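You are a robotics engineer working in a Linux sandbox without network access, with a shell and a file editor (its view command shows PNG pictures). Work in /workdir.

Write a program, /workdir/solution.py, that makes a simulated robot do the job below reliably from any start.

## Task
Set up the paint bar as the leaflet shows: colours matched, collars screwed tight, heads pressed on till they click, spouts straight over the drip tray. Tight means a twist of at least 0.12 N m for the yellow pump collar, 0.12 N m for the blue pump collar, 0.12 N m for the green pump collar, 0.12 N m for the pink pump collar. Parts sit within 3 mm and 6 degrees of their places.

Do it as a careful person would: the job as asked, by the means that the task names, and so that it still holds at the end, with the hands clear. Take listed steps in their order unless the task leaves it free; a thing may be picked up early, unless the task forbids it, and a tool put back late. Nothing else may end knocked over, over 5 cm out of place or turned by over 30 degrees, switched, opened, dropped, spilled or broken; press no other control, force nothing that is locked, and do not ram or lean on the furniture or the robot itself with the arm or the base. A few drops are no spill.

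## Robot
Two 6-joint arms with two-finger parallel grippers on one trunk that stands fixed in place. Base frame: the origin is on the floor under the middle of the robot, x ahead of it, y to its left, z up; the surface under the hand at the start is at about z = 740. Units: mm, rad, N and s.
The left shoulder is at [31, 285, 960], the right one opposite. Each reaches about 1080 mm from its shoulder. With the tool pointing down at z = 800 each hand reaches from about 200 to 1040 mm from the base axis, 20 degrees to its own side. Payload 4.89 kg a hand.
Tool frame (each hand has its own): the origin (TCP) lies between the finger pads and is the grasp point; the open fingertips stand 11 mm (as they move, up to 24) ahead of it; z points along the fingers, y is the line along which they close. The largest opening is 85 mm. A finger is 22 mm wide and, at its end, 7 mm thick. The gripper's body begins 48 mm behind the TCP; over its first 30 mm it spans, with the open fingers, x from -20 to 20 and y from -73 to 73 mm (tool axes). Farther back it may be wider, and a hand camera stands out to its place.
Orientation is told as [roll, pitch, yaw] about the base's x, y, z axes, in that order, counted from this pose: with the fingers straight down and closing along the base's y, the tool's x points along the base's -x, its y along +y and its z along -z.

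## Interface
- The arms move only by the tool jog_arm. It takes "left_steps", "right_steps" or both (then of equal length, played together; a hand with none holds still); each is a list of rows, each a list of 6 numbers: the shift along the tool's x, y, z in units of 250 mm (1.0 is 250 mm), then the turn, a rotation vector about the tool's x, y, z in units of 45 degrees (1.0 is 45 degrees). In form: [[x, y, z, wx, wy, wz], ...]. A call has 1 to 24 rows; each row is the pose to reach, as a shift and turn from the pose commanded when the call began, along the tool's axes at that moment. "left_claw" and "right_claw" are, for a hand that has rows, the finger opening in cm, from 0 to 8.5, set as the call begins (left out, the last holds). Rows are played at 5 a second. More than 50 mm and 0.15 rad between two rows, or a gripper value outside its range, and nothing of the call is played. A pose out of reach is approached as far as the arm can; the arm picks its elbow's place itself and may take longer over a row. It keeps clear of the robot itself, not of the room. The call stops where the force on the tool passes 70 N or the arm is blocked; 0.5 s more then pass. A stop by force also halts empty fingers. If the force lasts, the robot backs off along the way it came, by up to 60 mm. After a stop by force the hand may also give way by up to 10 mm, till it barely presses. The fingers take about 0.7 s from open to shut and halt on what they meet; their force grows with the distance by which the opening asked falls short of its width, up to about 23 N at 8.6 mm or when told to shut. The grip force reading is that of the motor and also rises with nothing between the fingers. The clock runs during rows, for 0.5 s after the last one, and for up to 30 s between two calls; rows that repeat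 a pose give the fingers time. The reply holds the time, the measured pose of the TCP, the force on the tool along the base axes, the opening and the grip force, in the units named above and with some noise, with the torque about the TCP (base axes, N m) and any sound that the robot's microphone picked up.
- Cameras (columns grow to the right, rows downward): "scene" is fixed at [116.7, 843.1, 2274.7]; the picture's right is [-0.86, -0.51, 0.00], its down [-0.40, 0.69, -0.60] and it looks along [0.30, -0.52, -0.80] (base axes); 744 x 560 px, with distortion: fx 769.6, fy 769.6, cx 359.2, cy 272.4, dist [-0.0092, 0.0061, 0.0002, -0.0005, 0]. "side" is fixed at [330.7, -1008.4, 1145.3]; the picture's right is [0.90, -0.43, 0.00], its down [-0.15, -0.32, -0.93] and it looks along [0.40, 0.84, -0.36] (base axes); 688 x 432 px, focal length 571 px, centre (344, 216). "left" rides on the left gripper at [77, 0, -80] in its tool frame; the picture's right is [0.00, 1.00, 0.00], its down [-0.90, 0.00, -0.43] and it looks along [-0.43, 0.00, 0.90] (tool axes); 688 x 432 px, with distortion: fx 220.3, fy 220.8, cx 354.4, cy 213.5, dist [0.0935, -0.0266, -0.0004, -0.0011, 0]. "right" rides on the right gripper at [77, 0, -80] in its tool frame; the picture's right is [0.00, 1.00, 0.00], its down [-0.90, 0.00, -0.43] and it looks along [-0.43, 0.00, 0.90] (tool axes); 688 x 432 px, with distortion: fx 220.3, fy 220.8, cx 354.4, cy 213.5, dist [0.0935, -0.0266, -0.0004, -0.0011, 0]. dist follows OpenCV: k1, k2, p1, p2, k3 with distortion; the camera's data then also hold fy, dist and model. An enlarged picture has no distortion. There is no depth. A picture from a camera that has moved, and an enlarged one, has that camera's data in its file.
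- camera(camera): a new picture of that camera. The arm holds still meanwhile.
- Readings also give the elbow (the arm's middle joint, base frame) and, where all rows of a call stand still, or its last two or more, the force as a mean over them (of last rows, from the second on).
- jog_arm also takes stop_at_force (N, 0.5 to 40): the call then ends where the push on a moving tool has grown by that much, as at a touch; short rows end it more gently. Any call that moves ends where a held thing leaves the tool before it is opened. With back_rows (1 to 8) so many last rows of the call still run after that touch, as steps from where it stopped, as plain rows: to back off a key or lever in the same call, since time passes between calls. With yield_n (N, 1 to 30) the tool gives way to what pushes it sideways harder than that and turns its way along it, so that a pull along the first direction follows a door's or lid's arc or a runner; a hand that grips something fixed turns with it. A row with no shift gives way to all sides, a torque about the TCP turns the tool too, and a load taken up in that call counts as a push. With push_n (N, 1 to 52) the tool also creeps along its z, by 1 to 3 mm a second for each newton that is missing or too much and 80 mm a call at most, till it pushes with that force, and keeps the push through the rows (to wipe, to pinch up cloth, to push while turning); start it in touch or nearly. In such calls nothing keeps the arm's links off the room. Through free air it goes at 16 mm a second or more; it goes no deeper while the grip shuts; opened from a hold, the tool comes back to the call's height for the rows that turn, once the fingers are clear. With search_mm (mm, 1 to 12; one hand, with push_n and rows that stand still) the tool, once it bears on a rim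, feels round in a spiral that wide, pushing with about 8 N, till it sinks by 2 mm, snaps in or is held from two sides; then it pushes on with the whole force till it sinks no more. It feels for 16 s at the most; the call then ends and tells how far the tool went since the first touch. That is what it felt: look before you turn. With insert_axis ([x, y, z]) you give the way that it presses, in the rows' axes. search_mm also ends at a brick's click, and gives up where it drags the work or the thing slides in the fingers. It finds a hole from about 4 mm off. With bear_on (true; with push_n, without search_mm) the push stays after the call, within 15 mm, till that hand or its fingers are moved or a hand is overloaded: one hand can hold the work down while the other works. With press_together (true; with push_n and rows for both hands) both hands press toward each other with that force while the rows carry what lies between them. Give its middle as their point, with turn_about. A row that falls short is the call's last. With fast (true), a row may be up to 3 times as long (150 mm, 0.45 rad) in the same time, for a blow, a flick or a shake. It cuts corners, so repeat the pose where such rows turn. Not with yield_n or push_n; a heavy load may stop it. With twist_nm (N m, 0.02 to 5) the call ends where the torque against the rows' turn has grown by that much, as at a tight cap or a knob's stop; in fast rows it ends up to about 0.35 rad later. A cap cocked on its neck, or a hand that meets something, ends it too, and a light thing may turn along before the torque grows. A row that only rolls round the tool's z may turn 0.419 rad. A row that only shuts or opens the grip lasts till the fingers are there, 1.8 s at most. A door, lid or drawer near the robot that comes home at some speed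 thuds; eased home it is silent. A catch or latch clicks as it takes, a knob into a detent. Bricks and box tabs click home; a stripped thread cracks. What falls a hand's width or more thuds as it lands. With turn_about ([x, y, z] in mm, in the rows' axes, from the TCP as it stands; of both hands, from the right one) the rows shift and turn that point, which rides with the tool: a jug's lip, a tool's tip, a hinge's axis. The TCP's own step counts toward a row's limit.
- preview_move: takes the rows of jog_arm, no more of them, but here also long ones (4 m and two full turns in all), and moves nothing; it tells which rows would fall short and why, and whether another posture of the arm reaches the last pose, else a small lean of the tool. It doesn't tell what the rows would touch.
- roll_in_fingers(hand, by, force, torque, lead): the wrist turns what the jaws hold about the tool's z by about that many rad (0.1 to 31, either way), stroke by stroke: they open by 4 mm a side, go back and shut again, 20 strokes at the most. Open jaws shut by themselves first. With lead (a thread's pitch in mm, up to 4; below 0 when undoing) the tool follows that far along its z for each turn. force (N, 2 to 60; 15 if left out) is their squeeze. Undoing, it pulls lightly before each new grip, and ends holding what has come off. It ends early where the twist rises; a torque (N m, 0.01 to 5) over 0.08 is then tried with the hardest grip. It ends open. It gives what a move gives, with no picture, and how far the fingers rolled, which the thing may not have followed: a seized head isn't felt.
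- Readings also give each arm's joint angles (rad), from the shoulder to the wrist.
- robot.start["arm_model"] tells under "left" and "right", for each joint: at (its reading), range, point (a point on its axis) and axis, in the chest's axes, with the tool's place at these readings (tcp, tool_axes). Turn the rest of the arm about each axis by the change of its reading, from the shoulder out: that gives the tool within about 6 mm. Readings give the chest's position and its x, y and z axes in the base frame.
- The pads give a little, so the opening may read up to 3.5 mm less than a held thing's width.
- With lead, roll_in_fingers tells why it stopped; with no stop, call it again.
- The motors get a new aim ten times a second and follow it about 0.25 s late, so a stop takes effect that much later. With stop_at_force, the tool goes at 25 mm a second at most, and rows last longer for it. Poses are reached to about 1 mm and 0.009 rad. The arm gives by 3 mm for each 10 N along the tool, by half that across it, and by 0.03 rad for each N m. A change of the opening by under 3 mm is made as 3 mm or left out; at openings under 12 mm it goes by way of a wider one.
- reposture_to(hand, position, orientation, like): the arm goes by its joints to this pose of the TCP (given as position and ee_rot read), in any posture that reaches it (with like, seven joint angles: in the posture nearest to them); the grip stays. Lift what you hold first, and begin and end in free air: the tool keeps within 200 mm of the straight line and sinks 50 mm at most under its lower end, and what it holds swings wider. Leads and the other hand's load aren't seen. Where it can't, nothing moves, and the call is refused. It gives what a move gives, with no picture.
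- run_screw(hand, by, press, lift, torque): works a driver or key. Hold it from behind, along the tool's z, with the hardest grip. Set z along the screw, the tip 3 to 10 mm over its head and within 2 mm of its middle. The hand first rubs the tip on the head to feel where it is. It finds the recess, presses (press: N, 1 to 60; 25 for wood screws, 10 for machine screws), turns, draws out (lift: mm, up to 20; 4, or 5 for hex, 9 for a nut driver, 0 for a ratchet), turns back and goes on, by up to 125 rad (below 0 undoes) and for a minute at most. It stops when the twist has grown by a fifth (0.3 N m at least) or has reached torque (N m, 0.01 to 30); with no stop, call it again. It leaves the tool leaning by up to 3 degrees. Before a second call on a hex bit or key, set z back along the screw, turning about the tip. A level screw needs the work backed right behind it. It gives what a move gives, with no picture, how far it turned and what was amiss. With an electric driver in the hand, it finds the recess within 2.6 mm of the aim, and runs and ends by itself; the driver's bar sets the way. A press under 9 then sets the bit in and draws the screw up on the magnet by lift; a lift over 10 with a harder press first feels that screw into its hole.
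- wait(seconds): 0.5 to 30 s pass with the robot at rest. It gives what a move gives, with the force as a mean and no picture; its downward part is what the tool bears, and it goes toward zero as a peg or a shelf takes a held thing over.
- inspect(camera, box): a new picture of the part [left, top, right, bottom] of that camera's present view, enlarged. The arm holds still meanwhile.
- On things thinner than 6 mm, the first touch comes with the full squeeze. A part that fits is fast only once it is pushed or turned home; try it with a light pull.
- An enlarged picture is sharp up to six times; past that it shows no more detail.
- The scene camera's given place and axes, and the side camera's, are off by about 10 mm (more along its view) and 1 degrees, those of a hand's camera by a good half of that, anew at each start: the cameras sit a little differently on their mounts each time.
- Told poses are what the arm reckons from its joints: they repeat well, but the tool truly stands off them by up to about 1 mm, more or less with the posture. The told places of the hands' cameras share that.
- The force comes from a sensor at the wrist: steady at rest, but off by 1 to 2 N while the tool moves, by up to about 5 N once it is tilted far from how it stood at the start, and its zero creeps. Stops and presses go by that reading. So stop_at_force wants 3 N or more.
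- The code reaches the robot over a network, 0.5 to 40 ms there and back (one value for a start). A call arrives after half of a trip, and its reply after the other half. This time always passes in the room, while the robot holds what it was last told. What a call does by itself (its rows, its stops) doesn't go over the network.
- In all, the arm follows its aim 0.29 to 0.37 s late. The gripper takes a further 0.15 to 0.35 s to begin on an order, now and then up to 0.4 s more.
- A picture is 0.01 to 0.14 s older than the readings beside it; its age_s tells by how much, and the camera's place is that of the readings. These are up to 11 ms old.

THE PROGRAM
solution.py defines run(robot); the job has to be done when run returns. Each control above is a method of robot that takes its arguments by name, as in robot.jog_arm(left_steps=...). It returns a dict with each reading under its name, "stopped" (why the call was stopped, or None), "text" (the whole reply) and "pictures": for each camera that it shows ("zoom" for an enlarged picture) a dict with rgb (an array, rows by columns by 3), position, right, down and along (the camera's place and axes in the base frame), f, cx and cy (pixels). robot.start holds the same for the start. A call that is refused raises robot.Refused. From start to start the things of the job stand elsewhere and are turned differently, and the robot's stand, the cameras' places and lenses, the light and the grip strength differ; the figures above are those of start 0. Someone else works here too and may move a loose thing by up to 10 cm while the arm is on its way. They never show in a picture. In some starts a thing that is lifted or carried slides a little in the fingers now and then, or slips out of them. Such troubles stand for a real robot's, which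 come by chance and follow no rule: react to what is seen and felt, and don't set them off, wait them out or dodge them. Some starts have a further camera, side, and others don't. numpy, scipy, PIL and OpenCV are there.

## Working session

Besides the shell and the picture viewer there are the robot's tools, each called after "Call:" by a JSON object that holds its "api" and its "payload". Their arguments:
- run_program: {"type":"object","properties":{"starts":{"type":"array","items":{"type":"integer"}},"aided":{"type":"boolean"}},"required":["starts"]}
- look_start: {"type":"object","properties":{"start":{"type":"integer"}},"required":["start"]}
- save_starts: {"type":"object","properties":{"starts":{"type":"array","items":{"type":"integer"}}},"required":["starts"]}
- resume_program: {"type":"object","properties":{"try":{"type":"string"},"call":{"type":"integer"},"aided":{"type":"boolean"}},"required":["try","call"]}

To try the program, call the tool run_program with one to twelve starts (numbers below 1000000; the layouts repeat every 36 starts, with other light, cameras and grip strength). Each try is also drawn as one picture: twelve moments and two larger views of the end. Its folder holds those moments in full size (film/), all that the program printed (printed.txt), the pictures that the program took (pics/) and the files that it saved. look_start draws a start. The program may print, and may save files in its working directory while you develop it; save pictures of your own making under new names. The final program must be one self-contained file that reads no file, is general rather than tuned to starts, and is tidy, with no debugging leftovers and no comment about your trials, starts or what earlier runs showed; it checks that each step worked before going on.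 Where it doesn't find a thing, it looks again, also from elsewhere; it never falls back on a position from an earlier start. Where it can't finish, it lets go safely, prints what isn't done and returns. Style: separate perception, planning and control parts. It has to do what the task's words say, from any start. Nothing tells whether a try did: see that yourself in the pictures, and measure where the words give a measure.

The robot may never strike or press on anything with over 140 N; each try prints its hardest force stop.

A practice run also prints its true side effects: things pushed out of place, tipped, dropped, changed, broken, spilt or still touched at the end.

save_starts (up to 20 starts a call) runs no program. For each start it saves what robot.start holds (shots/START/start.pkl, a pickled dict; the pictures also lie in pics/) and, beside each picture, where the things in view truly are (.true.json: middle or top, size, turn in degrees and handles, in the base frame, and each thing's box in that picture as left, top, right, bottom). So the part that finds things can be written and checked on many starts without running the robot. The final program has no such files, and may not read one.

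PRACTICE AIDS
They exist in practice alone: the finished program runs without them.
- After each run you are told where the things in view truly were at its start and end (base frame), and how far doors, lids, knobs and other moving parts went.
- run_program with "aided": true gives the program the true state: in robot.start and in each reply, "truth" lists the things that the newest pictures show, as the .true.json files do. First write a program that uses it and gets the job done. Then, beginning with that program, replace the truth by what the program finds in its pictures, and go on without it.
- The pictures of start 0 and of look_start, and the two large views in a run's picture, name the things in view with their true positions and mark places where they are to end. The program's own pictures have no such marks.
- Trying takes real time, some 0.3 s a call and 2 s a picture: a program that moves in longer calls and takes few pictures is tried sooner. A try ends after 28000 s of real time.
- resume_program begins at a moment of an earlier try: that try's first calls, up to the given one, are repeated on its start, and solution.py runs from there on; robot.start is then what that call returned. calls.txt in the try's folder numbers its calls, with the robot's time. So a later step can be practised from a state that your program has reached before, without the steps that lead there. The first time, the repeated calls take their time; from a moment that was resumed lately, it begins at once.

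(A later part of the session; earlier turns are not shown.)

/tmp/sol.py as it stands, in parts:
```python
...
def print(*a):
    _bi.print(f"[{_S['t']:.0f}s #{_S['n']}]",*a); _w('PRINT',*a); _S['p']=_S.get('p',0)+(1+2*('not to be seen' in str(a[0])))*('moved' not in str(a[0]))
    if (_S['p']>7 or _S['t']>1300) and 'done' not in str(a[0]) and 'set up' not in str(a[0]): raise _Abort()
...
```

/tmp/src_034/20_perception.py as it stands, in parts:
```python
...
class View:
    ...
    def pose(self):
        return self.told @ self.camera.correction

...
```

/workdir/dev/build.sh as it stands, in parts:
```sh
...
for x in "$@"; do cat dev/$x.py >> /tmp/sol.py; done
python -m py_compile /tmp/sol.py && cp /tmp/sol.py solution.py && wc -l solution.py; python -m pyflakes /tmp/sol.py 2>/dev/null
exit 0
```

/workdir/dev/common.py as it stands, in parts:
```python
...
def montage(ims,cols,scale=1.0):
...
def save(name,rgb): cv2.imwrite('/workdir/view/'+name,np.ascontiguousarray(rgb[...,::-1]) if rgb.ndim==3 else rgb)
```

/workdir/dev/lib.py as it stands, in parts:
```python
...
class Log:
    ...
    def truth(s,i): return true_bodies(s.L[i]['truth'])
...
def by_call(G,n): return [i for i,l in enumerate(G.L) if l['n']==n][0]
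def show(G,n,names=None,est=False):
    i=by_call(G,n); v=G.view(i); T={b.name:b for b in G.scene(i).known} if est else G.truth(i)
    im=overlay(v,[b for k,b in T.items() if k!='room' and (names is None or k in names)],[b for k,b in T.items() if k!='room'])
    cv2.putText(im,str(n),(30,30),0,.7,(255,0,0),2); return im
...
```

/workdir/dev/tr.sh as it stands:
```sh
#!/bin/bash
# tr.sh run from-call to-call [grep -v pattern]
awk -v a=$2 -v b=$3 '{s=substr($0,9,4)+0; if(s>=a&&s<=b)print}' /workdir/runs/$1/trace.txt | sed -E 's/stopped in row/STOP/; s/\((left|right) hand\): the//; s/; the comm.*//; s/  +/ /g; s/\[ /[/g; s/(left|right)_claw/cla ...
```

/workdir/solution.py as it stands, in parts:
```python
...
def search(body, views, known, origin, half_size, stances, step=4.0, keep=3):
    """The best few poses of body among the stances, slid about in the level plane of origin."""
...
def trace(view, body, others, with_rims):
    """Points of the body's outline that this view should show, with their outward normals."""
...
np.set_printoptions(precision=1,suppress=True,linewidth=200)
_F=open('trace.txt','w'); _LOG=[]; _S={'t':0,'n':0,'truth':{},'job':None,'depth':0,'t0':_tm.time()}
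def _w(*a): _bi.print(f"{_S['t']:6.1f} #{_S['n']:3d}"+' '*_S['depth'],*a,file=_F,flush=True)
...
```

```bash
cd /workdir; W=200 dev/tr.sh 034_start230 136 180
```

```text
 274.7 #136 > l 20 {claw: 1.9600000000000002} [830.5, 65.4, 926.8] [-12.4 1. 19. ] F [-0.2, 0.8, 0.3] Tz 0.04 gap 20.0 
 279.3 #137 > l 20 {claw: 1.9600000000000002} [871.0, 2.1, 934.9] [17. -19.2 -119. ] F [-0.1, 0.6, 0.9] Tz 0.03 gap 20.0 
 282.3 #138 > l 12 {claw: 1.9600000000000002} [886.7, -21.4, 823.3] [30. 1. -167.3] F [-0.1, 0.9, 1.7] Tz 0.02 gap 20.0 
 282.3 #139 view 31 zoom 1.0
 282.3 #139 confirm blue pump 0.87 q=0.87 [930.8 -51.2 756. ]/[-9.9 88.3 10.1] est-true [0.4 0.2 -0.6] true [906.0, -57.0, 756.0] yaw 102.0 tilt 88
 283.3 #140 > l 1 [887.5, -30.7, 805.6] [30. 1.4 -167.3] F [0.0, 0.7, 1.1] Tz 0.03 gap 20.0 
 285.7 #141 > l 9 {saf: 6} [893.1, -50.1, 770.5] [30. 1.5 -167.3] F [-0.1, 0.7, 1.2] Tz 0.02 gap 20.0 
 287.1 #142 > l 1 {claw: 0.0} [893.8, -50.7, 770.6] [30.1 1.5 -167.3] F [0.1, 0.5, 1.3] Tz 0.01 gap 5.6 
 288.6 #143 > l 5 [893.4, -50.0, 817.5] [30.1 1.6 -167.3] F [-0.5, 1.1, 1.5] Tz 0.04 gap 0.0 STOP 5 held thing left the tool
 288.6 #143 PRINT the blue pump did not come along
 288.6 #143 recover blue pump
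 288.6 #143 withdraw
 290.0 #144 > l 1 {claw: 2.5} [893.4, -50.0, 817.5] [30. 1.6 -167.3] F [-0.4, 1.3, 1.2] Tz 0.03 gap 24.8 
 291.2 #145 > l 3 [885.0, -20.9, 868.9] [30.1 1.6 -167.3] F [-0.3, 1.1, 1.1] Tz 0.02 gap 24.8 
 291.2 #145 look_for blue pump
 295.9 #146 > l 20 {claw: 8.5} [858.8, -25.7, 978.8] [2.2 -14.6 -25.6] F [-0.2, 0.3, -0.3] Tz -0.01 gap 84.8 
 297.3 #147 > l 4 {claw: 8.5} [854.1, -26.5, 998.4] [0. -15.2 0.2] F [0.1, 0.3, 0.2] Tz -0.02 gap 84.8 
 297.3 #148 view 32 zoom 1.0
 300.6 #149 > l 13 {claw: 8.5} [853.5, 18.3, 998.5] [0.2 -14.9 -80.4] F [0.8, 0.8, 0.4] Tz -0.02 gap 84.8 
 300.6 #150 view 33 zoom 1.0
 300.6 #150 locate blue pump True q=0.88 [930.8 -58. 757. ]/[-7.3 91.9 7. ] est-true [0.1 1.1 0.9] true [906.0, -63.0, 757.0] yaw 100.0 tilt 90
 300.6 #150 seating blue pump False [176.2 -85.4 92.1 0. ]
 300.6 #150 relay blue pump <left w33/50 c5.1 place-lean 30 exit [0. 0. 49.] goal [585. 0. 756.5]>
 300.6 #150 pick blue pump <left w33/50 c5.1 place-lean 30 exit [0. 0. 49.] goal [585. 0. 756.5]>
 309.3 #151 > l 16 {claw: 5.0} [896.2, -63.8, 821.9] [0. 27.7 -170.8] F [-1.3, 0.0, -0.2] Tz -0.02 gap 50.0 
 309.3 #152 view 34 zoom 1.0
 309.3 #152 confirm blue pump 0.92 q=0.92 [930.7 -58.9 757. ]/[-7.8 89.6 7.8] est-true [0.1 -0.2 -0.1] true [906.0, -63.0, 757.0] yaw 100.0 tilt 90
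 309.3 #152 confirm stand 0.65 q=0.60 [757.3 10. 739.7]/[0.1 -0. 0.1] est-true [-1.7 -0.1 -0.3] true [759.0, 10.0, 758.0] yaw -90.0 tilt 0
 309.3 #152 PRINT there is less room at the blue pump than it seemed
 309.3 #152 relay blue pump <left w6/20 c5.7 place-lean 0 exit [0. 0. 49.] goal [585. 0. 756.5]>
 309.3 #152 pick blue pump <left w6/20 c5.7 place-lean 0 exit [0. 0. 49.] goal [585. 0. 756.5]>
 315.9 #153 > l 6 {claw: 1.9600000000000002} [862.0, -51.0, 832.9] [15. 0.1 -170.1] F [0.6, 0.6, 0.4] Tz -0.01 gap 20.0 
 315.9 #154 view 35 zoom 1.0
 315.9 #154 confirm blue pump 0.92 q=0.92 [930.9 -59. 756.9]/[-7.7 89.7 7.7] est-true [0.2 -0.3 -0.1] true [906.0, -63.0, 757.0] yaw 100.0 tilt 90
 316.9 #155 > l 1 [863.0, -55.4, 812.7] [14.9 0.1 -170.1] F [0.3, 0.9, 0.1] Tz 0.01 gap 20.0 
 319.1 #156 > l 8 {saf: 6} [864.5, -65.4, 774.1] [14.9 0.1 -170.1] F [0.6, 0.7, 0.2] Tz 0.0 gap 20.0 
 320.4 #157 > l 1 {claw: 0.0} [864.5, -65.4, 774.0] [14.9 0.1 -170.1] F [0.4, 0.6, -0.1] Tz 0.0 gap 5.6 
 322.0 #158 > l 5 [865.2, -65.0, 823.0] [14.9 0.1 -170.1] F [0.2, 1.2, 0.1] Tz 0.01 gap 5.6 
 322.0 #158 lay_down [585. 0. 756.5]/[11.8 89.4 11.8]
 326.1 #159 > l 17 [518.9, 1.4, 825.2] [0.1 -0.2 -179.9] F [0.4, 0.5, -0.8] Tz 0.01 gap 5.2 
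 326.1 #160 view 36 zoom 1.7
 327.1 #161 > l 2 [518.4, -0.2, 794.7] [0.1 -0.2 -179.9] F [0.3, 0.9, -0.5] Tz 0.02 gap 5.2 
 327.1 #161 set_down
 329.1 #162 > l 8 {saf: 3.5} [518.8, -0.4, 777.0] [0.1 -0.2 -179.9] F [0.2, 0.1, -0.6] Tz 0.0 gap 5.2 STOP 7 force
 329.1 #162 let_go
 330.3 #163 > l 1 {claw: 1.3599999999999999} [518.8, -0.4, 777.0] [0.1 -0.2 179.6] F [0.0, 0.3, -0.7] Tz 0.02 gap 14.0 
 331.5 #164 > l 3 [518.2, 0.3, 836.9] [0.2 -0.2 179.6] F [-0.3, 0.7, -0.6] Tz -0.01 gap 14.0 
 331.5 #164 seat blue pump <left w33/50 c6.5 place-lean 55 exit [0. 0. 49.] goal [789.2 48.9 849.8]>
 331.5 #164 pick blue pump <left w33/50 c6.5 place-lean 55 exit [0. 0. 49.] goal [789.2 48.9 849.8]>
 336.4 #165 > l 20 {claw: 5.0} [603.9, 0.3, 877.8] [-18.5 20.9 -42.8] F [0.7, 0.7, -0.6] Tz 0.05 gap 50.0 
 338.8 #166 > l 9 {claw: 5.0} [627.7, -0.3, 819.9] [-0.1 35.1 -0.3] F [1.2, 1.1, -0.2] Tz 0.13 gap 50.0 
 338.8 #167 view 37 zoom 1.0
 338.8 #167 confirm blue pump 0.48 q=0.48 [583.7 -0.6 758.9]/[11.5 93.2 12.3] est-true [-0.2 -6. 4.5] true [559.0, 5.0, 756.0] yaw 93.0 tilt 88
 338.8 #167 locate blue pump True q=0.86 [584.4 7.6 756.3]/[9. 89. 14.6] est-true [0.5 1.1 -0.1] true [559.0, 5.0, 756.0] yaw 93.0 tilt 88
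 338.8 #167 PRINT something has moved at the blue pump
 338.8 #167 seat blue pump <left w33/50 c6.6 place-lean 55 exit [0. 0. 49.] goal [789.2 48.9 849.8]>
 338.8 #167 pick blue pump <left w33/50 c6.6 place-lean 55 exit [0. 0. 49.] goal [789.2 48.9 849.8]>
 340.3 #168 > l 2 {claw: 5.0} [625.8, 9.6, 817.4] [0.2 34.1 3.6] F [0.4, 1.1, -0.5] Tz 0.1 gap 50.0 
 340.3 #169 view 38 zoom 1.0
 340.3 #169 confirm blue pump 0.89 q=0.89 [584.2 7.7 756.1]/[8.8 88.4 14.7] est-true [0.3 1.1 -0.5] true [559.0, 5.0, 756.0] yaw 93.0 tilt 88
 341.2 #170 > l 1 [614.0, 10.3, 801.1] [0. 33.5 3.5] F [0.8, 1.1, -0.1] Tz 0.1 gap 50.0 
 343.6 #171 > l 9 {saf: 6} [592.7, 8.0, 767.7] [0. 33.4 3.5] F [1.2, 0.6, -0.5] Tz 0.06 gap 50.0 
 344.9 #172 > l 1 {claw: 0.0} [592.7, 8.0, 767.7] [0. 33.4 3.5] F [1.4, 0.5, -0.5] Tz 0.05 gap 32.3 
 346.5 #173 > l 5 [592.7, 8.0, 816.7] [0. 33.4 3.5] F [1.1, 1.1, -1.2] Tz 0.09 gap 32.3 
 350.7 #174 > l 18 [776.9, 49.5, 955.4] [0.4 -55.2 -0.2] F [-2.3, -0.6, 0.8] Tz 0.02 gap 32.3 
 350.7 #174 insert blue pump
 350.7 #174 line_up blue pump
 350.7 #175 view 39 zoom 1.4
 350.7 #175 in_hand blue pump q=0.86 [-0.6 0.3 -0.1]/[0.3 0.1 -0.4] d [-0.5 0.3 -0.1] est-true [0.5 0.7 0.2] true [788.0, 49.0, 922.0] yaw 77.0 tilt 1
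 350.7 #175 confirm stand 0.85 q=0.85 [758.7 10.3 740. ]/[-0. 0. 0.1] est-true [-0.3 0.3 -0. ] true [759.0, 10.0, 758.0] yaw -90.0 tilt 0
 351.8 #176 > l 1 [778.5, 49.4, 955.2] [0.4 -55.1 -0.2] F [-2.2, -0.6, 0.5] Tz 0.04 gap 32.3 
 353.2 #177 > l 4 {saf: 6} [779.5, 49.8, 938.0] [0.4 -55.1 -0.2] F [-2.1, -0.4, 0.3] Tz 0.0 gap 32.3 
 357.8 #178 > l 20 {saf: 4.5} [778.9, 49.0, 879.1] [0.4 -55.1 -0.2] F [-2.1, -0.9, 0.1] Tz 0.08 gap 32.1 
 360.3 #179 > l 11 {saf: 4.5} [779.4, 49.4, 858.0] [1. -55.5 -0.7] F [-2.1, -0.6, 1.6] Tz 0.03 gap 32.1 STOP 10 force
 360.3 #179 let_go
 361.5 #180 > l 1 {claw: 4.5} [779.4, 49.4, 857.9] [1. -55.5 -0.7] F [-2.4, -0.3, 0.9] Tz 0.02 gap 45.2 
```

```bash
cd /workdir; grep -n "def keeps_its_line" -A16 src/20_perception.py; cat > /tmp/t3.py <<'E'
exec(open('/workdir/dev/lib.py').read())
G=Log('034_start194')
ims=[show(G,n,['tray'],est=True) for n in (341,343,349,355)]
for n in (341,343,349): print(G.truth(by_call(G,n))['tray'].pose[:3,3])
save('a.png',montage(ims,2))
E
python /tmp/t3.py
```

```text
601:    def keeps_its_line(self, tray, view):
602-        """Whether a close view, in which the ends hardly show, has the tray's long sides where they were."""
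603-        score, pose = refine([tray], tray.pose, spread_of(tray), [view], self.known, FINE)
604-        moved = twist_of(inv(tray.pose) @ pose)
605-        return score > 0.45 and abs(moved[0]) < 6 and abs(moved[5]) < 0.05
606-
607-    def follow(self, body, view):
608-        """Checks in one view whether body has stayed or been moved nearby; tells if it is seen."""
609-        score = self.confirm(body, view)
610-        if body is self.tray:
611-            return self.locate(body, [view], 140, score + 0.04) or score > 0
612-        return score > 0.7 or self.locate(body, [view], 140, score + 0.1) or score > 0
613-
614-    def follow_moves(self, view, besides):
615-        """Finds other loose things again that this view should show and does not; tells if any has moved."""
616-        moved = False
617-        for body in [self.stand, self.holder] + self.parts:
[868. 234. 740.]
[868. 234. 740.]
[787. 262. 740.]
```

View /workdir/view/a.png

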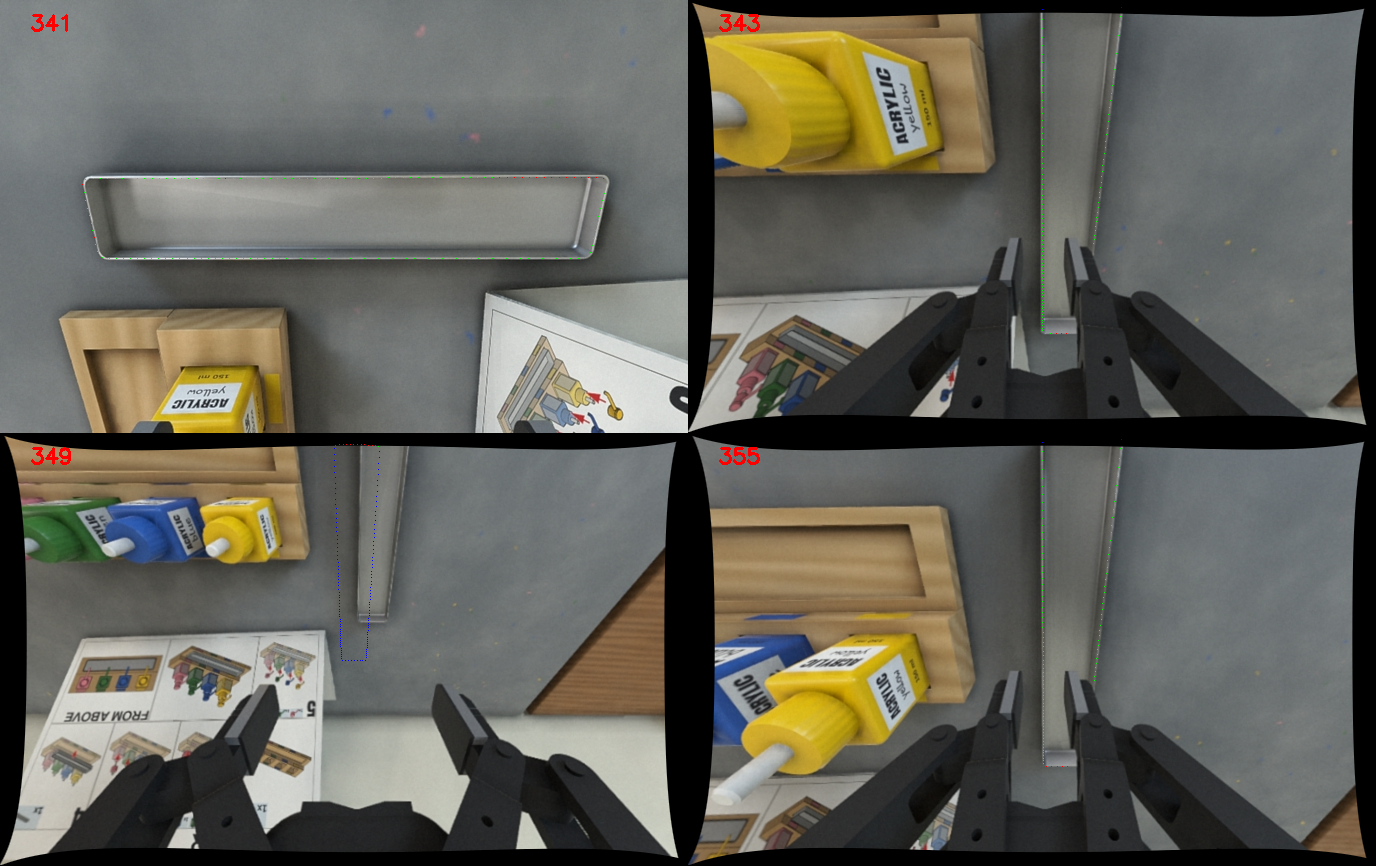

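```bash
cd /workdir; W=200 dev/tr.sh 034_start230 268 345 'view|confirm (stand|holder)'
```

```text
 535.7 #268 > r 1 [790.8, -107.4, 858.4] [0.1 0.2 175.3] F [0.4, -0.4, 0.6] Tz 0.01 gap 43.3 
 535.7 #268 stroke -30 twist 0.20 z 842.7
 536.9 #269 > r 3 [790.6, -107.9, 918.1] [0.1 0.2 175.3] F [1.2, -0.7, 0.2] Tz -0.01 gap 43.3 
 536.9 #270 confirm pink pump 0.67 q=0.67 [791.4 -107.1 843.8]/[0.1 0.3 0.4] est-true [0.3 -0. 0.8] true [791.0, -107.0, 818.0] yaw -85.0 tilt 0
 536.9 #270 seating pink pump True [0.8 1.1 0.3 0. ]
 536.9 #270 free green pump <right w48/68 c0.0 place-lean 0 exit [-7.3 -761.2 3.4] goal [831. -424. 739.9]>
 536.9 #270 slide_holder <right w48/68 c0.0 place-lean 0 exit [-7.3 -761.2 3.4] goal [831. -424. 739.9]>
 536.9 #270 pick holder <right w48/68 c0.0 place-lean 0 exit [-7.3 -761.2 3.4] goal [831. -424. 739.9]>
 549.6 #271 > r 20 {claw: 6.8} [810.9, -233.8, 899.5] [0. -0.2 35.7] F [0.7, -0.3, 0.2] Tz 0.0 gap 68.0 
 554.0 #272 > r 19 {claw: 6.8} [831.6, -353.9, 881.9] [0. 0. -96.4] F [0.7, -0.2, 0.3] Tz 0.0 gap 68.0 
 554.0 #273 locate holder False q=0.67 [830.8 -354.7 739.9]/[0. 0.1 173.6] est-true [-0.2 -0.7 -0.1] true [831.0, -354.0, 780.0] yaw -96.0 tilt 0
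 555.1 #274 > r 1 [830.4, -354.3, 862.2] [0. 0. -96.3] F [0.8, -0.8, 1.1] Tz 0.0 gap 68.0 
 557.5 #275 > r 9 {saf: 6} [831.1, -354.7, 821.8] [0.1 0. -96.3] F [0.6, -0.4, 1.1] Tz 0.01 gap 68.0 
 559.6 #276 > r 1 {claw: 0.0} [831.0, -354.7, 821.8] [0.1 0. -96.3] F [1.1, -0.2, 0.9] Tz -0.01 gap 47.6 
 562.6 #277 > r 12 [831.7, -424.2, 825.3] [-0.1 0.3 -51.6] F [1.0, -0.4, -2.1] Tz 0.0 gap 47.6 
 562.6 #277 set_down
 563.7 #278 > r 4 {saf: 3.5} [832.1, -424.2, 821.9] [-0.1 0.2 -51.7] F [0.3, 0.3, -1.5] Tz -0.01 gap 47.6 STOP 3 force
 563.7 #278 let_go
 565.0 #279 > r 1 {claw: 6.0} [832.1, -424.2, 822.0] [-0.1 0.2 -51.7] F [0.6, 0.2, 0.4] Tz -0.01 gap 60.1 
 566.2 #280 > r 3 [832.1, -424.4, 882.6] [-0.1 0.1 -51.7] F [0.3, -0.3, 0.1] Tz -0.02 gap 60.1 
 566.2 #281 look_for green pump
 568.7 #282 > r 9 {claw: 8.5} [812.2, -365.4, 1003.1] [-0.2 -14.8 0.3] F [0.6, -1.3, 0.6] Tz 0.04 gap 84.8 
 572.1 #284 > r 13 {claw: 8.5} [840.2, -397.7, 1003.9] [-0.3 -14.9 80.2] F [1.1, 0.2, 0.2] Tz 0.01 gap 84.8 
 572.1 #285 locate green pump True q=0.54 [840.7 -417.2 765.3]/[67.2 70.8 -67. ] est-true [-7.6 4.8 0.4] true [847.0, -397.0, 765.0] yaw -169.0 tilt 90
 572.1 #285 seating green pump False [391.2 -77.9 90.2 0. ]
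 572.1 #285 relay green pump <right w6/20 c9.2 place-lean 45 exit [14.1 68.6 12. ] goal [572.5 -21.7 756.5]>
 572.1 #285 pick green pump <right w6/20 c9.2 place-lean 45 exit [14.1 68.6 12. ] goal [572.5 -21.7 756.5]>
 578.2 #286 > r 12 {claw: 1.9600000000000002} [848.5, -295.7, 819.0] [20.5 42.9 107.4] F [0.4, 1.1, 1.8] Tz -0.02 gap 20.0 
 578.2 #287 confirm green pump 0.00 q=0.38 [840.7 -417.2 765.3]/[67.2 70.8 -67. ] est-true [-7.6 4.8 0.4] true [847.0, -397.0, 765.0] yaw -169.0 tilt 90
 578.2 #287 locate green pump True q=0.81 [851.9 -420.2 764.5]/[60.7 73.8 -61.2] est-true [0. 1.3 -0.7] true [847.0, -397.0, 765.0] yaw -169.0 tilt 90
 578.2 #287 confirm blue head 0.80 q=0.80 [675.9 -296.4 739.9]/[-0. -0. 80.3] est-true [1.8 0.8 0.1] true [678.0, -274.0, 750.0] yaw 171.0 tilt 0
 578.2 #287 confirm pink head 0.76 q=0.76 [598.3 -300.7 739.9]/[-0. -0. 69.1] est-true [2.7 0.3 0.1] true [604.0, -279.0, 750.0] yaw 159.0 tilt 0
 578.2 #287 PRINT something has moved at the green pump
 578.2 #287 relay green pump <right w6/20 c10.4 place-lean 45 exit [2.9 51.4 51.4] goal [581.7 -12.5 756.5]>
 578.2 #287 pick green pump <right w6/20 c10.4 place-lean 45 exit [2.9 51.4 51.4] goal [581.7 -12.5 756.5]>
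 582.2 #288 > r 3 {claw: 1.9600000000000002} [841.8, -298.1, 817.2] [21. 43.5 116. ] F [0.3, 1.5, 2.3] Tz -0.02 gap 20.0 
 582.2 #289 confirm green pump 0.89 q=0.89 [851.3 -419.5 764.2]/[61.2 74.3 -61. ] est-true [-0.5 2. -0.7] true [847.0, -397.0, 765.0] yaw -169.0 tilt 90
 582.2 #289 confirm pink head 0.75 q=0.75 [594.9 -299.6 739.9]/[0. -0. 69.3] est-true [-0.8 1.4 0.1] true [604.0, -279.0, 750.0] yaw 159.0 tilt 0
 583.2 #290 > r 1 [841.2, -313.0, 804.2] [20.5 42.9 115.6] F [0.3, 1.4, 2.1] Tz -0.03 gap 20.0 
 585.4 #291 > r 8 {saf: 6} [839.4, -342.3, 777.3] [20.5 42.9 115.7] F [0.6, 1.0, 2.1] Tz -0.06 gap 20.0 
 586.8 #292 > r 1 {claw: 0.0} [839.5, -342.2, 776.2] [20.5 42.9 115.2] F [0.8, 1.1, 2.5] Tz -0.07 gap 5.6 
 588.7 #293 > r 7 [842.4, -290.6, 827.5] [20.5 42.9 115.2] F [-0.1, 0.8, 1.6] Tz 0.01 gap 0.0 STOP 7 held thing left the tool
 588.7 #293 PRINT the green pump did not come along
 588.7 #293 recover green pump
 588.7 #293 withdraw
 590.0 #294 > r 1 {claw: 2.5} [842.4, -290.6, 827.4] [20.5 42.9 115.2] F [0.7, 0.5, 1.9] Tz -0.07 gap 24.8 
 591.2 #295 > r 3 [845.4, -246.7, 868.6] [20.4 42.9 115.2] F [0.7, 0.9, 1.4] Tz -0.08 gap 24.8 
 591.2 #295 look_for green pump
 595.8 #296 > r 20 {claw: 8.5} [821.4, -364.6, 992.9] [-1.8 -14.5 2.8] F [0.6, -1.0, 0.6] Tz 0.03 gap 85.3 
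 596.7 #297 > r 1 {claw: 8.5} [821.3, -368.2, 996.1] [0. -15.1 -0.3] F [0.5, -1.3, 0.2] Tz 0.03 gap 85.3 
 600.2 #299 > r 13 {claw: 8.5} [848.1, -401.4, 996.3] [-0.1 -15.1 80.2] F [1.2, -0.4, -0.1] Tz 0.02 gap 85.3 
 600.2 #300 locate green pump True q=0.79 [825.9 -383.5 765.4]/[68.5 68.2 -70.1] est-true [-1. -0.5 -0.2] true [827.0, -358.0, 765.0] yaw -178.0 tilt 90
 600.2 #300 seating green pump False [356.2 -77.4 88.6 0. ]
 600.2 #300 relay green pump <right w6/20 c6.9 place-lean 30 exit [15.9 36.3 61.7] goal [592.5 -21.7 756.5]>
 600.2 #300 pick green pump <right w6/20 c6.9 place-lean 30 exit [15.9 36.3 61.7] goal [592.5 -21.7 756.5]>
 605.0 #301 > r 8 {claw: 1.9600000000000002} [843.9, -276.3, 827.9] [17.4 30.2 98.2] F [0.6, 1.4, 1.3] Tz -0.01 gap 19.2 
 605.0 #302 confirm green pump 0.88 q=0.88 [828.4 -382. 765.1]/[68.2 70.1 -68.1] est-true [0.7 1. 0.2] true [827.0, -358.0, 765.0] yaw -178.0 tilt 90
 606.0 #303 > r 1 [838.1, -286.8, 814.9] [17.3 28.9 99.9] F [0.4, 1.9, 1.6] Tz 0.03 gap 19.2 
 608.4 #304 > r 9 {saf: 6} [830.8, -307.0, 780.8] [17.4 28.8 99.9] F [1.1, 1.9, 0.9] Tz -0.02 gap 19.2 
 610.0 #305 > r 1 {claw: 0.0} [830.8, -306.9, 780.8] [17.4 28.8 99.9] F [1.3, 1.8, 1.0] Tz -0.05 gap 5.6 
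 612.0 #306 > r 7 [845.8, -270.4, 841.6] [17.4 28.8 100. ] F [0.9, 1.5, 0.9] Tz -0.03 gap 5.6 
 612.0 #306 lay_down [592.5 -21.7 756.5]/[56. 72.9 -35.2]
 616.1 #307 > r 17 [554.6, 42.8, 823.2] [-0.2 30. 120. ] F [0.8, -0.7, 1.0] Tz 0.0 gap 5.6 
 617.3 #309 > r 2 [554.8, 42.5, 793.1] [-0.1 30. 120. ] F [0.3, -0.6, 1.4] Tz 0.01 gap 0.0 STOP 2 held thing left the tool
 617.3 #309 set_down
 619.3 #310 > r 7 {saf: 3.5} [554.7, 42.8, 767.3] [-0.1 30. 120. ] F [0.8, -0.3, 1.3] Tz -0.03 gap 0.0 
 619.3 #310 let_go
 620.5 #311 > r 1 {claw: 1.3599999999999999} [554.7, 42.8, 767.2] [-0.1 30. 120. ] F [0.9, -0.3, 1.0] Tz -0.02 gap 14.0 
 621.8 #312 > r 3 [539.3, 68.0, 819.4] [-0.2 30. 120. ] F [1.0, -0.8, 1.0] Tz -0.04 gap 14.0 
 621.8 #312 relay green pump <right w33/50 c0.8 place-lean 0 exit [0. 0. 49.] goal [532.5 138.3 756.5]>
 621.8 #312 pick green pump <right w33/50 c0.8 place-lean 0 exit [0. 0. 49.] goal [532.5 138.3 756.5]>
 625.2 #313 > r 8 {claw: 5.0} [592.6, -21.8, 825.1] [-0.1 -0.2 119.9] F [0.5, 0.5, 0.3] Tz -0.01 gap 50.0 
 625.2 #314 confirm green pump 0.00 q=0.21 [592.3 -22.1 751.2]/[55.9 72.9 -35.2] est-true [45.8 18.5 -5.8] true [534.0, -19.0, 757.0] yaw 27.0 tilt 90
 625.2 #314 locate green pump True q=0.86 [545.8 -41. 756.6]/[58. 71.5 -37.6] est-true [0.5 0.3 -0.5] true [534.0, -19.0, 757.0] yaw 27.0 tilt 90
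 625.2 #314 PRINT something has moved at the green pump
 625.2 #314 seat green pump <right w33/50 c5.9 place-lean 35 exit [0. 0. 49.] goal [791.6 -28.9 849.5]>
 625.2 #314 pick green pump <right w33/50 c5.9 place-lean 35 exit [0. 0. 49.] goal [791.6 -28.9 849.5]>
 630.2 #315 > r 20 {claw: 5.0} [579.4, -71.3, 865.6] [34.5 15.8 5.5] F [1.0, 0.9, 0.4] Tz 0.09 gap 50.0 
 633.4 #316 > r 13 {claw: 5.0} [572.9, -95.0, 799.5] [0. 55.1 -62.9] F [1.5, 1.4, 1.5] Tz 0.2 gap 50.0 
 633.4 #317 confirm green pump 0.89 q=0.89 [546.4 -42.5 756.3]/[57.8 71.2 -37.7] est-true [1.1 -1.2 -0.9] true [534.0, -19.0, 757.0] yaw 27.0 tilt 90
 633.4 #317 confirm green head 0.59 q=0.59 [605.4 -136.2 739.9]/[0. 0. -166.2] est-true [0.6 -0.8 0.1] true [582.0, -141.0, 750.0] yaw -76.0 tilt 0
 634.4 #318 > r 1 [566.8, -81.6, 787.2] [0.1 54.5 -62.8] F [1.1, 0.4, 1.0] Tz 0.12 gap 50.0 
 636.6 #319 > r 8 {saf: 6} [551.8, -52.1, 764.8] [0.1 54.5 -62.8] F [1.3, 0.9, 0.8] Tz 0.15 gap 50.0 
 638.6 #320 > r 1 {claw: 0.0} [551.9, -52.2, 764.9] [0.2 54.5 -62.8] F [1.5, 0.7, 0.9] Tz 0.16 gap 32.8 
 640.3 #321 > r 5 [551.6, -52.1, 813.5] [0.2 54.5 -62.8] F [1.2, 0.9, 0.4] Tz 0.13 gap 32.8 
 642.0 #322 > r 20 [627.7, -44.7, 873.1] [24.4 24.6 -33.5] F [1.0, -0.8, 0.4] Tz 0.03 gap 13.2 STOP 7 held thing left the tool
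 642.0 #322 PRINT the right hand was stopped on its way: STOP 7 held thing left the tool
 642.0 #322 recover green pump
 642.0 #322 withdraw
 643.5 #323 > r 1 {claw: 4.5} [627.5, -44.6, 873.1] [24.4 24.6 -33.5] F [0.8, -0.1, 0.4] Tz 0.04 gap 45.2 
 644.7 #324 > r 3 [632.8, -78.0, 922.6] [24.4 24.6 -33.6] F [1.3, -0.5, 0.5] Tz 0.07 gap 45.2 
 644.7 #324 look_for green pump
 647.1 #325 > r 9 {claw: 8.5} [593.7, -36.9, 1036.0] [0.1 -14.7 -0.1] F [0.2, -1.1, 0.5] Tz 0.04 gap 85.3 
 650.5 #327 > r 13 {claw: 8.5} [621.1, -69.9, 1035.4] [-0.1 -14.8 80. ] F [0.4, -0.3, 0.5] Tz 0.01 gap 85.3 
 650.5 #328 locate green pump True q=0.86 [652.4 19.8 756.5]/[51.3 73.8 -7.6] est-true [0.1 -0.2 -0.6] true [633.0, 36.0, 757.0] yaw -129.0 tilt 90
 650.5 #328 seating green pump False [147.4 -86.1 89.8 0. ]
 650.5 #328 relay green pump <right w33/50 c1.0 place-lean 0 exit [0. 0. 49.] goal [541.7 -52.5 756.6]>
 650.5 #328 pick green pump <right w33/50 c1.0 place-lean 0 exit [0. 0. 49.] goal [541.7 -52.5 756.6]>
 656.6 #329 > r 18 {claw: 5.0} [652.9, 20.2, 830.1] [0.3 -0.2 -39.7] F [0.9, 0.1, 0.3] Tz 0.0 gap 50.0 
 656.6 #330 confirm green pump 0.93 q=0.93 [652.1 19.9 756.5]/[51.5 74.5 -7.3] est-true [-0.2 -0.3 -0.3] true [633.0, 36.0, 757.0] yaw -129.0 tilt 90
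 657.6 #331 > r 1 [652.0, 20.0, 810.9] [-0.1 0.4 -39.1] F [0.6, -0.3, 0.4] Tz 0.01 gap 50.0 
 660.0 #332 > r 9 {saf: 6} [652.3, 20.0, 770.5] [0. 0.4 -39.1] F [0.8, -0.2, 0.5] Tz -0.01 gap 50.0 
 662.0 #333 > r 1 {claw: 0.0} [652.3, 20.0, 770.5] [0. 0.4 -39.1] F [1.1, -0.4, 1.0] Tz 0.0 gap 32.8 
 663.7 #334 > r 5 [651.9, 19.9, 819.8] [0. 0.4 -39.1] F [0.6, -0.3, 0.2] Tz -0.02 gap 32.8 
 663.7 #334 lay_down [541.7 -52.5 756.6]/[45. 77.9 -0. ]
 665.9 #335 > r 8 [541.8, -52.4, 821.1] [0. -0.1 -30.2] F [0.8, -0.5, 0.7] Tz -0.01 gap 32.8 
 665.9 #336 in_hand green pump q=0.91 [-0.3 -0.2 -0.1]/[-0. -0.2 0.1] d [-0.4 -0.2 -0.1] est-true [0.5 -0.1 0.1] true [520.0, -40.0, 807.0] yaw -121.0 tilt 89
 667.0 #337 > r 2 [541.1, -51.9, 790.1] [0. -0.1 -30.2] F [0.7, 0.0, 0.3] Tz 0.01 gap 32.8 
 667.0 #337 set_down
 669.0 #338 > r 7 {saf: 3.5} [541.4, -51.9, 770.3] [0. -0.1 -30.2] F [1.0, 0.3, 1.4] Tz 0.0 gap 32.8 STOP 7 force
 669.0 #338 let_go
 670.2 #339 > r 1 {claw: 4.5} [541.4, -51.9, 770.2] [0. -0.1 -30.2] F [0.8, 0.2, 0.2] Tz 0.0 gap 45.6 
 671.5 #340 > r 3 [541.3, -52.0, 830.4] [0.1 -0.1 -30.2] F [0.5, -0.1, 0.0] Tz -0.01 gap 45.6 
 671.5 #340 seat green pump <right w33/50 c6.5 place-lean 45 exit [0. 0. 49.] goal [791.6 -28.9 849.5]>
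 671.5 #340 pick green pump <right w33/50 c6.5 place-lean 45 exit [0. 0. 49.] goal [791.6 -28.9 849.5]>
 673.8 #341 > r 8 {claw: 5.0} [586.7, -78.6, 809.3] [0.2 45. -30. ] F [1.1, 2.5, 0.6] Tz 0.25 gap 50.4 
 673.8 #342 confirm green pump 0.00 q=0.37 [541.7 -52.2 756.4]/[45.1 77.6 -0.2] est-true [-2.9 -7.6 -0.7] true [523.0, -32.0, 757.0] yaw -120.0 tilt 90
 673.8 #342 locate green pump True q=0.88 [546.1 -45.7 756.4]/[45.3 77.8 -0.4] est-true [1.6 -1. -0.6] true [523.0, -32.0, 757.0] yaw -120.0 tilt 90
 673.8 #342 PRINT something has moved at the green pump
 673.8 #342 seat green pump <right w33/50 c6.5 place-lean 45 exit [0. 0. 49.] goal [791.6 -28.9 849.5]>
 673.8 #342 pick green pump <right w33/50 c6.5 place-lean 45 exit [0. 0. 49.] goal [791.6 -28.9 849.5]>
 675.1 #343 > r 2 {claw: 5.0} [591.3, -72.4, 808.0] [0.1 45. -30. ] F [1.2, 2.2, 0.5] Tz 0.23 gap 50.4 
 675.1 #344 confirm green pump 0.87 q=0.87 [546. -45.8 756.4]/[45.1 77.4 -0.4] est-true [1.5 -1.1 -0.8] true [523.0, -32.0, 757.0] yaw -120.0 tilt 90
 676.1 #345 > r 1 [578.6, -65.4, 794.9] [0.2 44.9 -30.4] F [1.1, 2.3, 1.0] Tz 0.23 gap 50.4 
```

```bash
cd /workdir; cat > /tmp/t4.py <<'E'
import glob,re,collections
n=collections.Counter(); d=collections.Counter(); per=collections.Counter(); runs=0
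for f in sorted(glob.glob('runs/0[23]*/trace.txt')):
    r=f.split('/')[1]
    if int(r[:3])<22 or r[:3] in('033',): continue
    src=open(f.replace('trace.txt','solution.py')).read() if glob.glob(f.replace('trace.txt','solution.py')) else ''
    if 'CHAOS' in src or 'chaos' in src or 'forced' in src: continue
    runs+=1; cur=None
    for l in open(f):
        m=re.search(r'pick (?:\w+ )?(\w+) <\w+ w(\d+)/',l)
        if m: pend=(m[1],int(m[2]))
        if re.search(r"_claw': 0(\.0)?\}",l) and 'pend' in dir() and pend: cur=pend; pend=None; n[cur]+=1
        if 'left the tool' in l and cur and 'PRINT' not in l: d[cur]+=1; per[r]+=1; cur=None
        if 'let_go' in l: cur=None
print(runs)
for k in sorted(n): print(k,n[k],d[k],f'{d[k]/n[k]:.2f}')
print(sorted(collections.Counter(per.values()).items()))
E
python /tmp/t4.py; head -c 600 dev/chaos.py
```

```text
75
('bottle', 24) 3 0 0.00
('bottle', 46) 339 20 0.06
('head', 7) 13 0 0.00
('head', 24) 319 7 0.02
('head', 25) 2 0 0.00
('head', 71) 8 1 0.12
('holder', 48) 16 0 0.00
('pump', 6) 53 5 0.09
('pump', 9) 18 0 0.00
('pump', 20) 18 0 0.00
('pump', 33) 401 5 0.01
('pump', 34) 1 0 0.00
('tray', 2) 85 6 0.07
[(1, 16), (2, 6), (3, 4), (4, 1)]

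# ---- dev experiment: the fingers open somewhere along a carry, to exercise the recovery
def print(*a):
    _bi.print(f"[{_S['t']:.0f}s #{_S['n']}]",*[str(x)[:70] for x in a]); _w('PRINT',*a)
    if _S['t']>1900: raise _Abort()
_pl=Hand.play
def _play(self,tools,gap=None,**g):
    j=_S['job']
    if 'rng' not in _S and j.scene.tray.pose is not None: _S['rng']=np.random.default_rng(int(abs(j.scene.tray.pose[0,3]*1000))); _S['drops']=0
    if j.load and j.load.body.kind!='holder' and len(tools)>8 and not g and _S['drops']<5 and _S['rng'].uniform()<{'bottle':.25,'pump':.22,'tray':.3,'head':.35}
```

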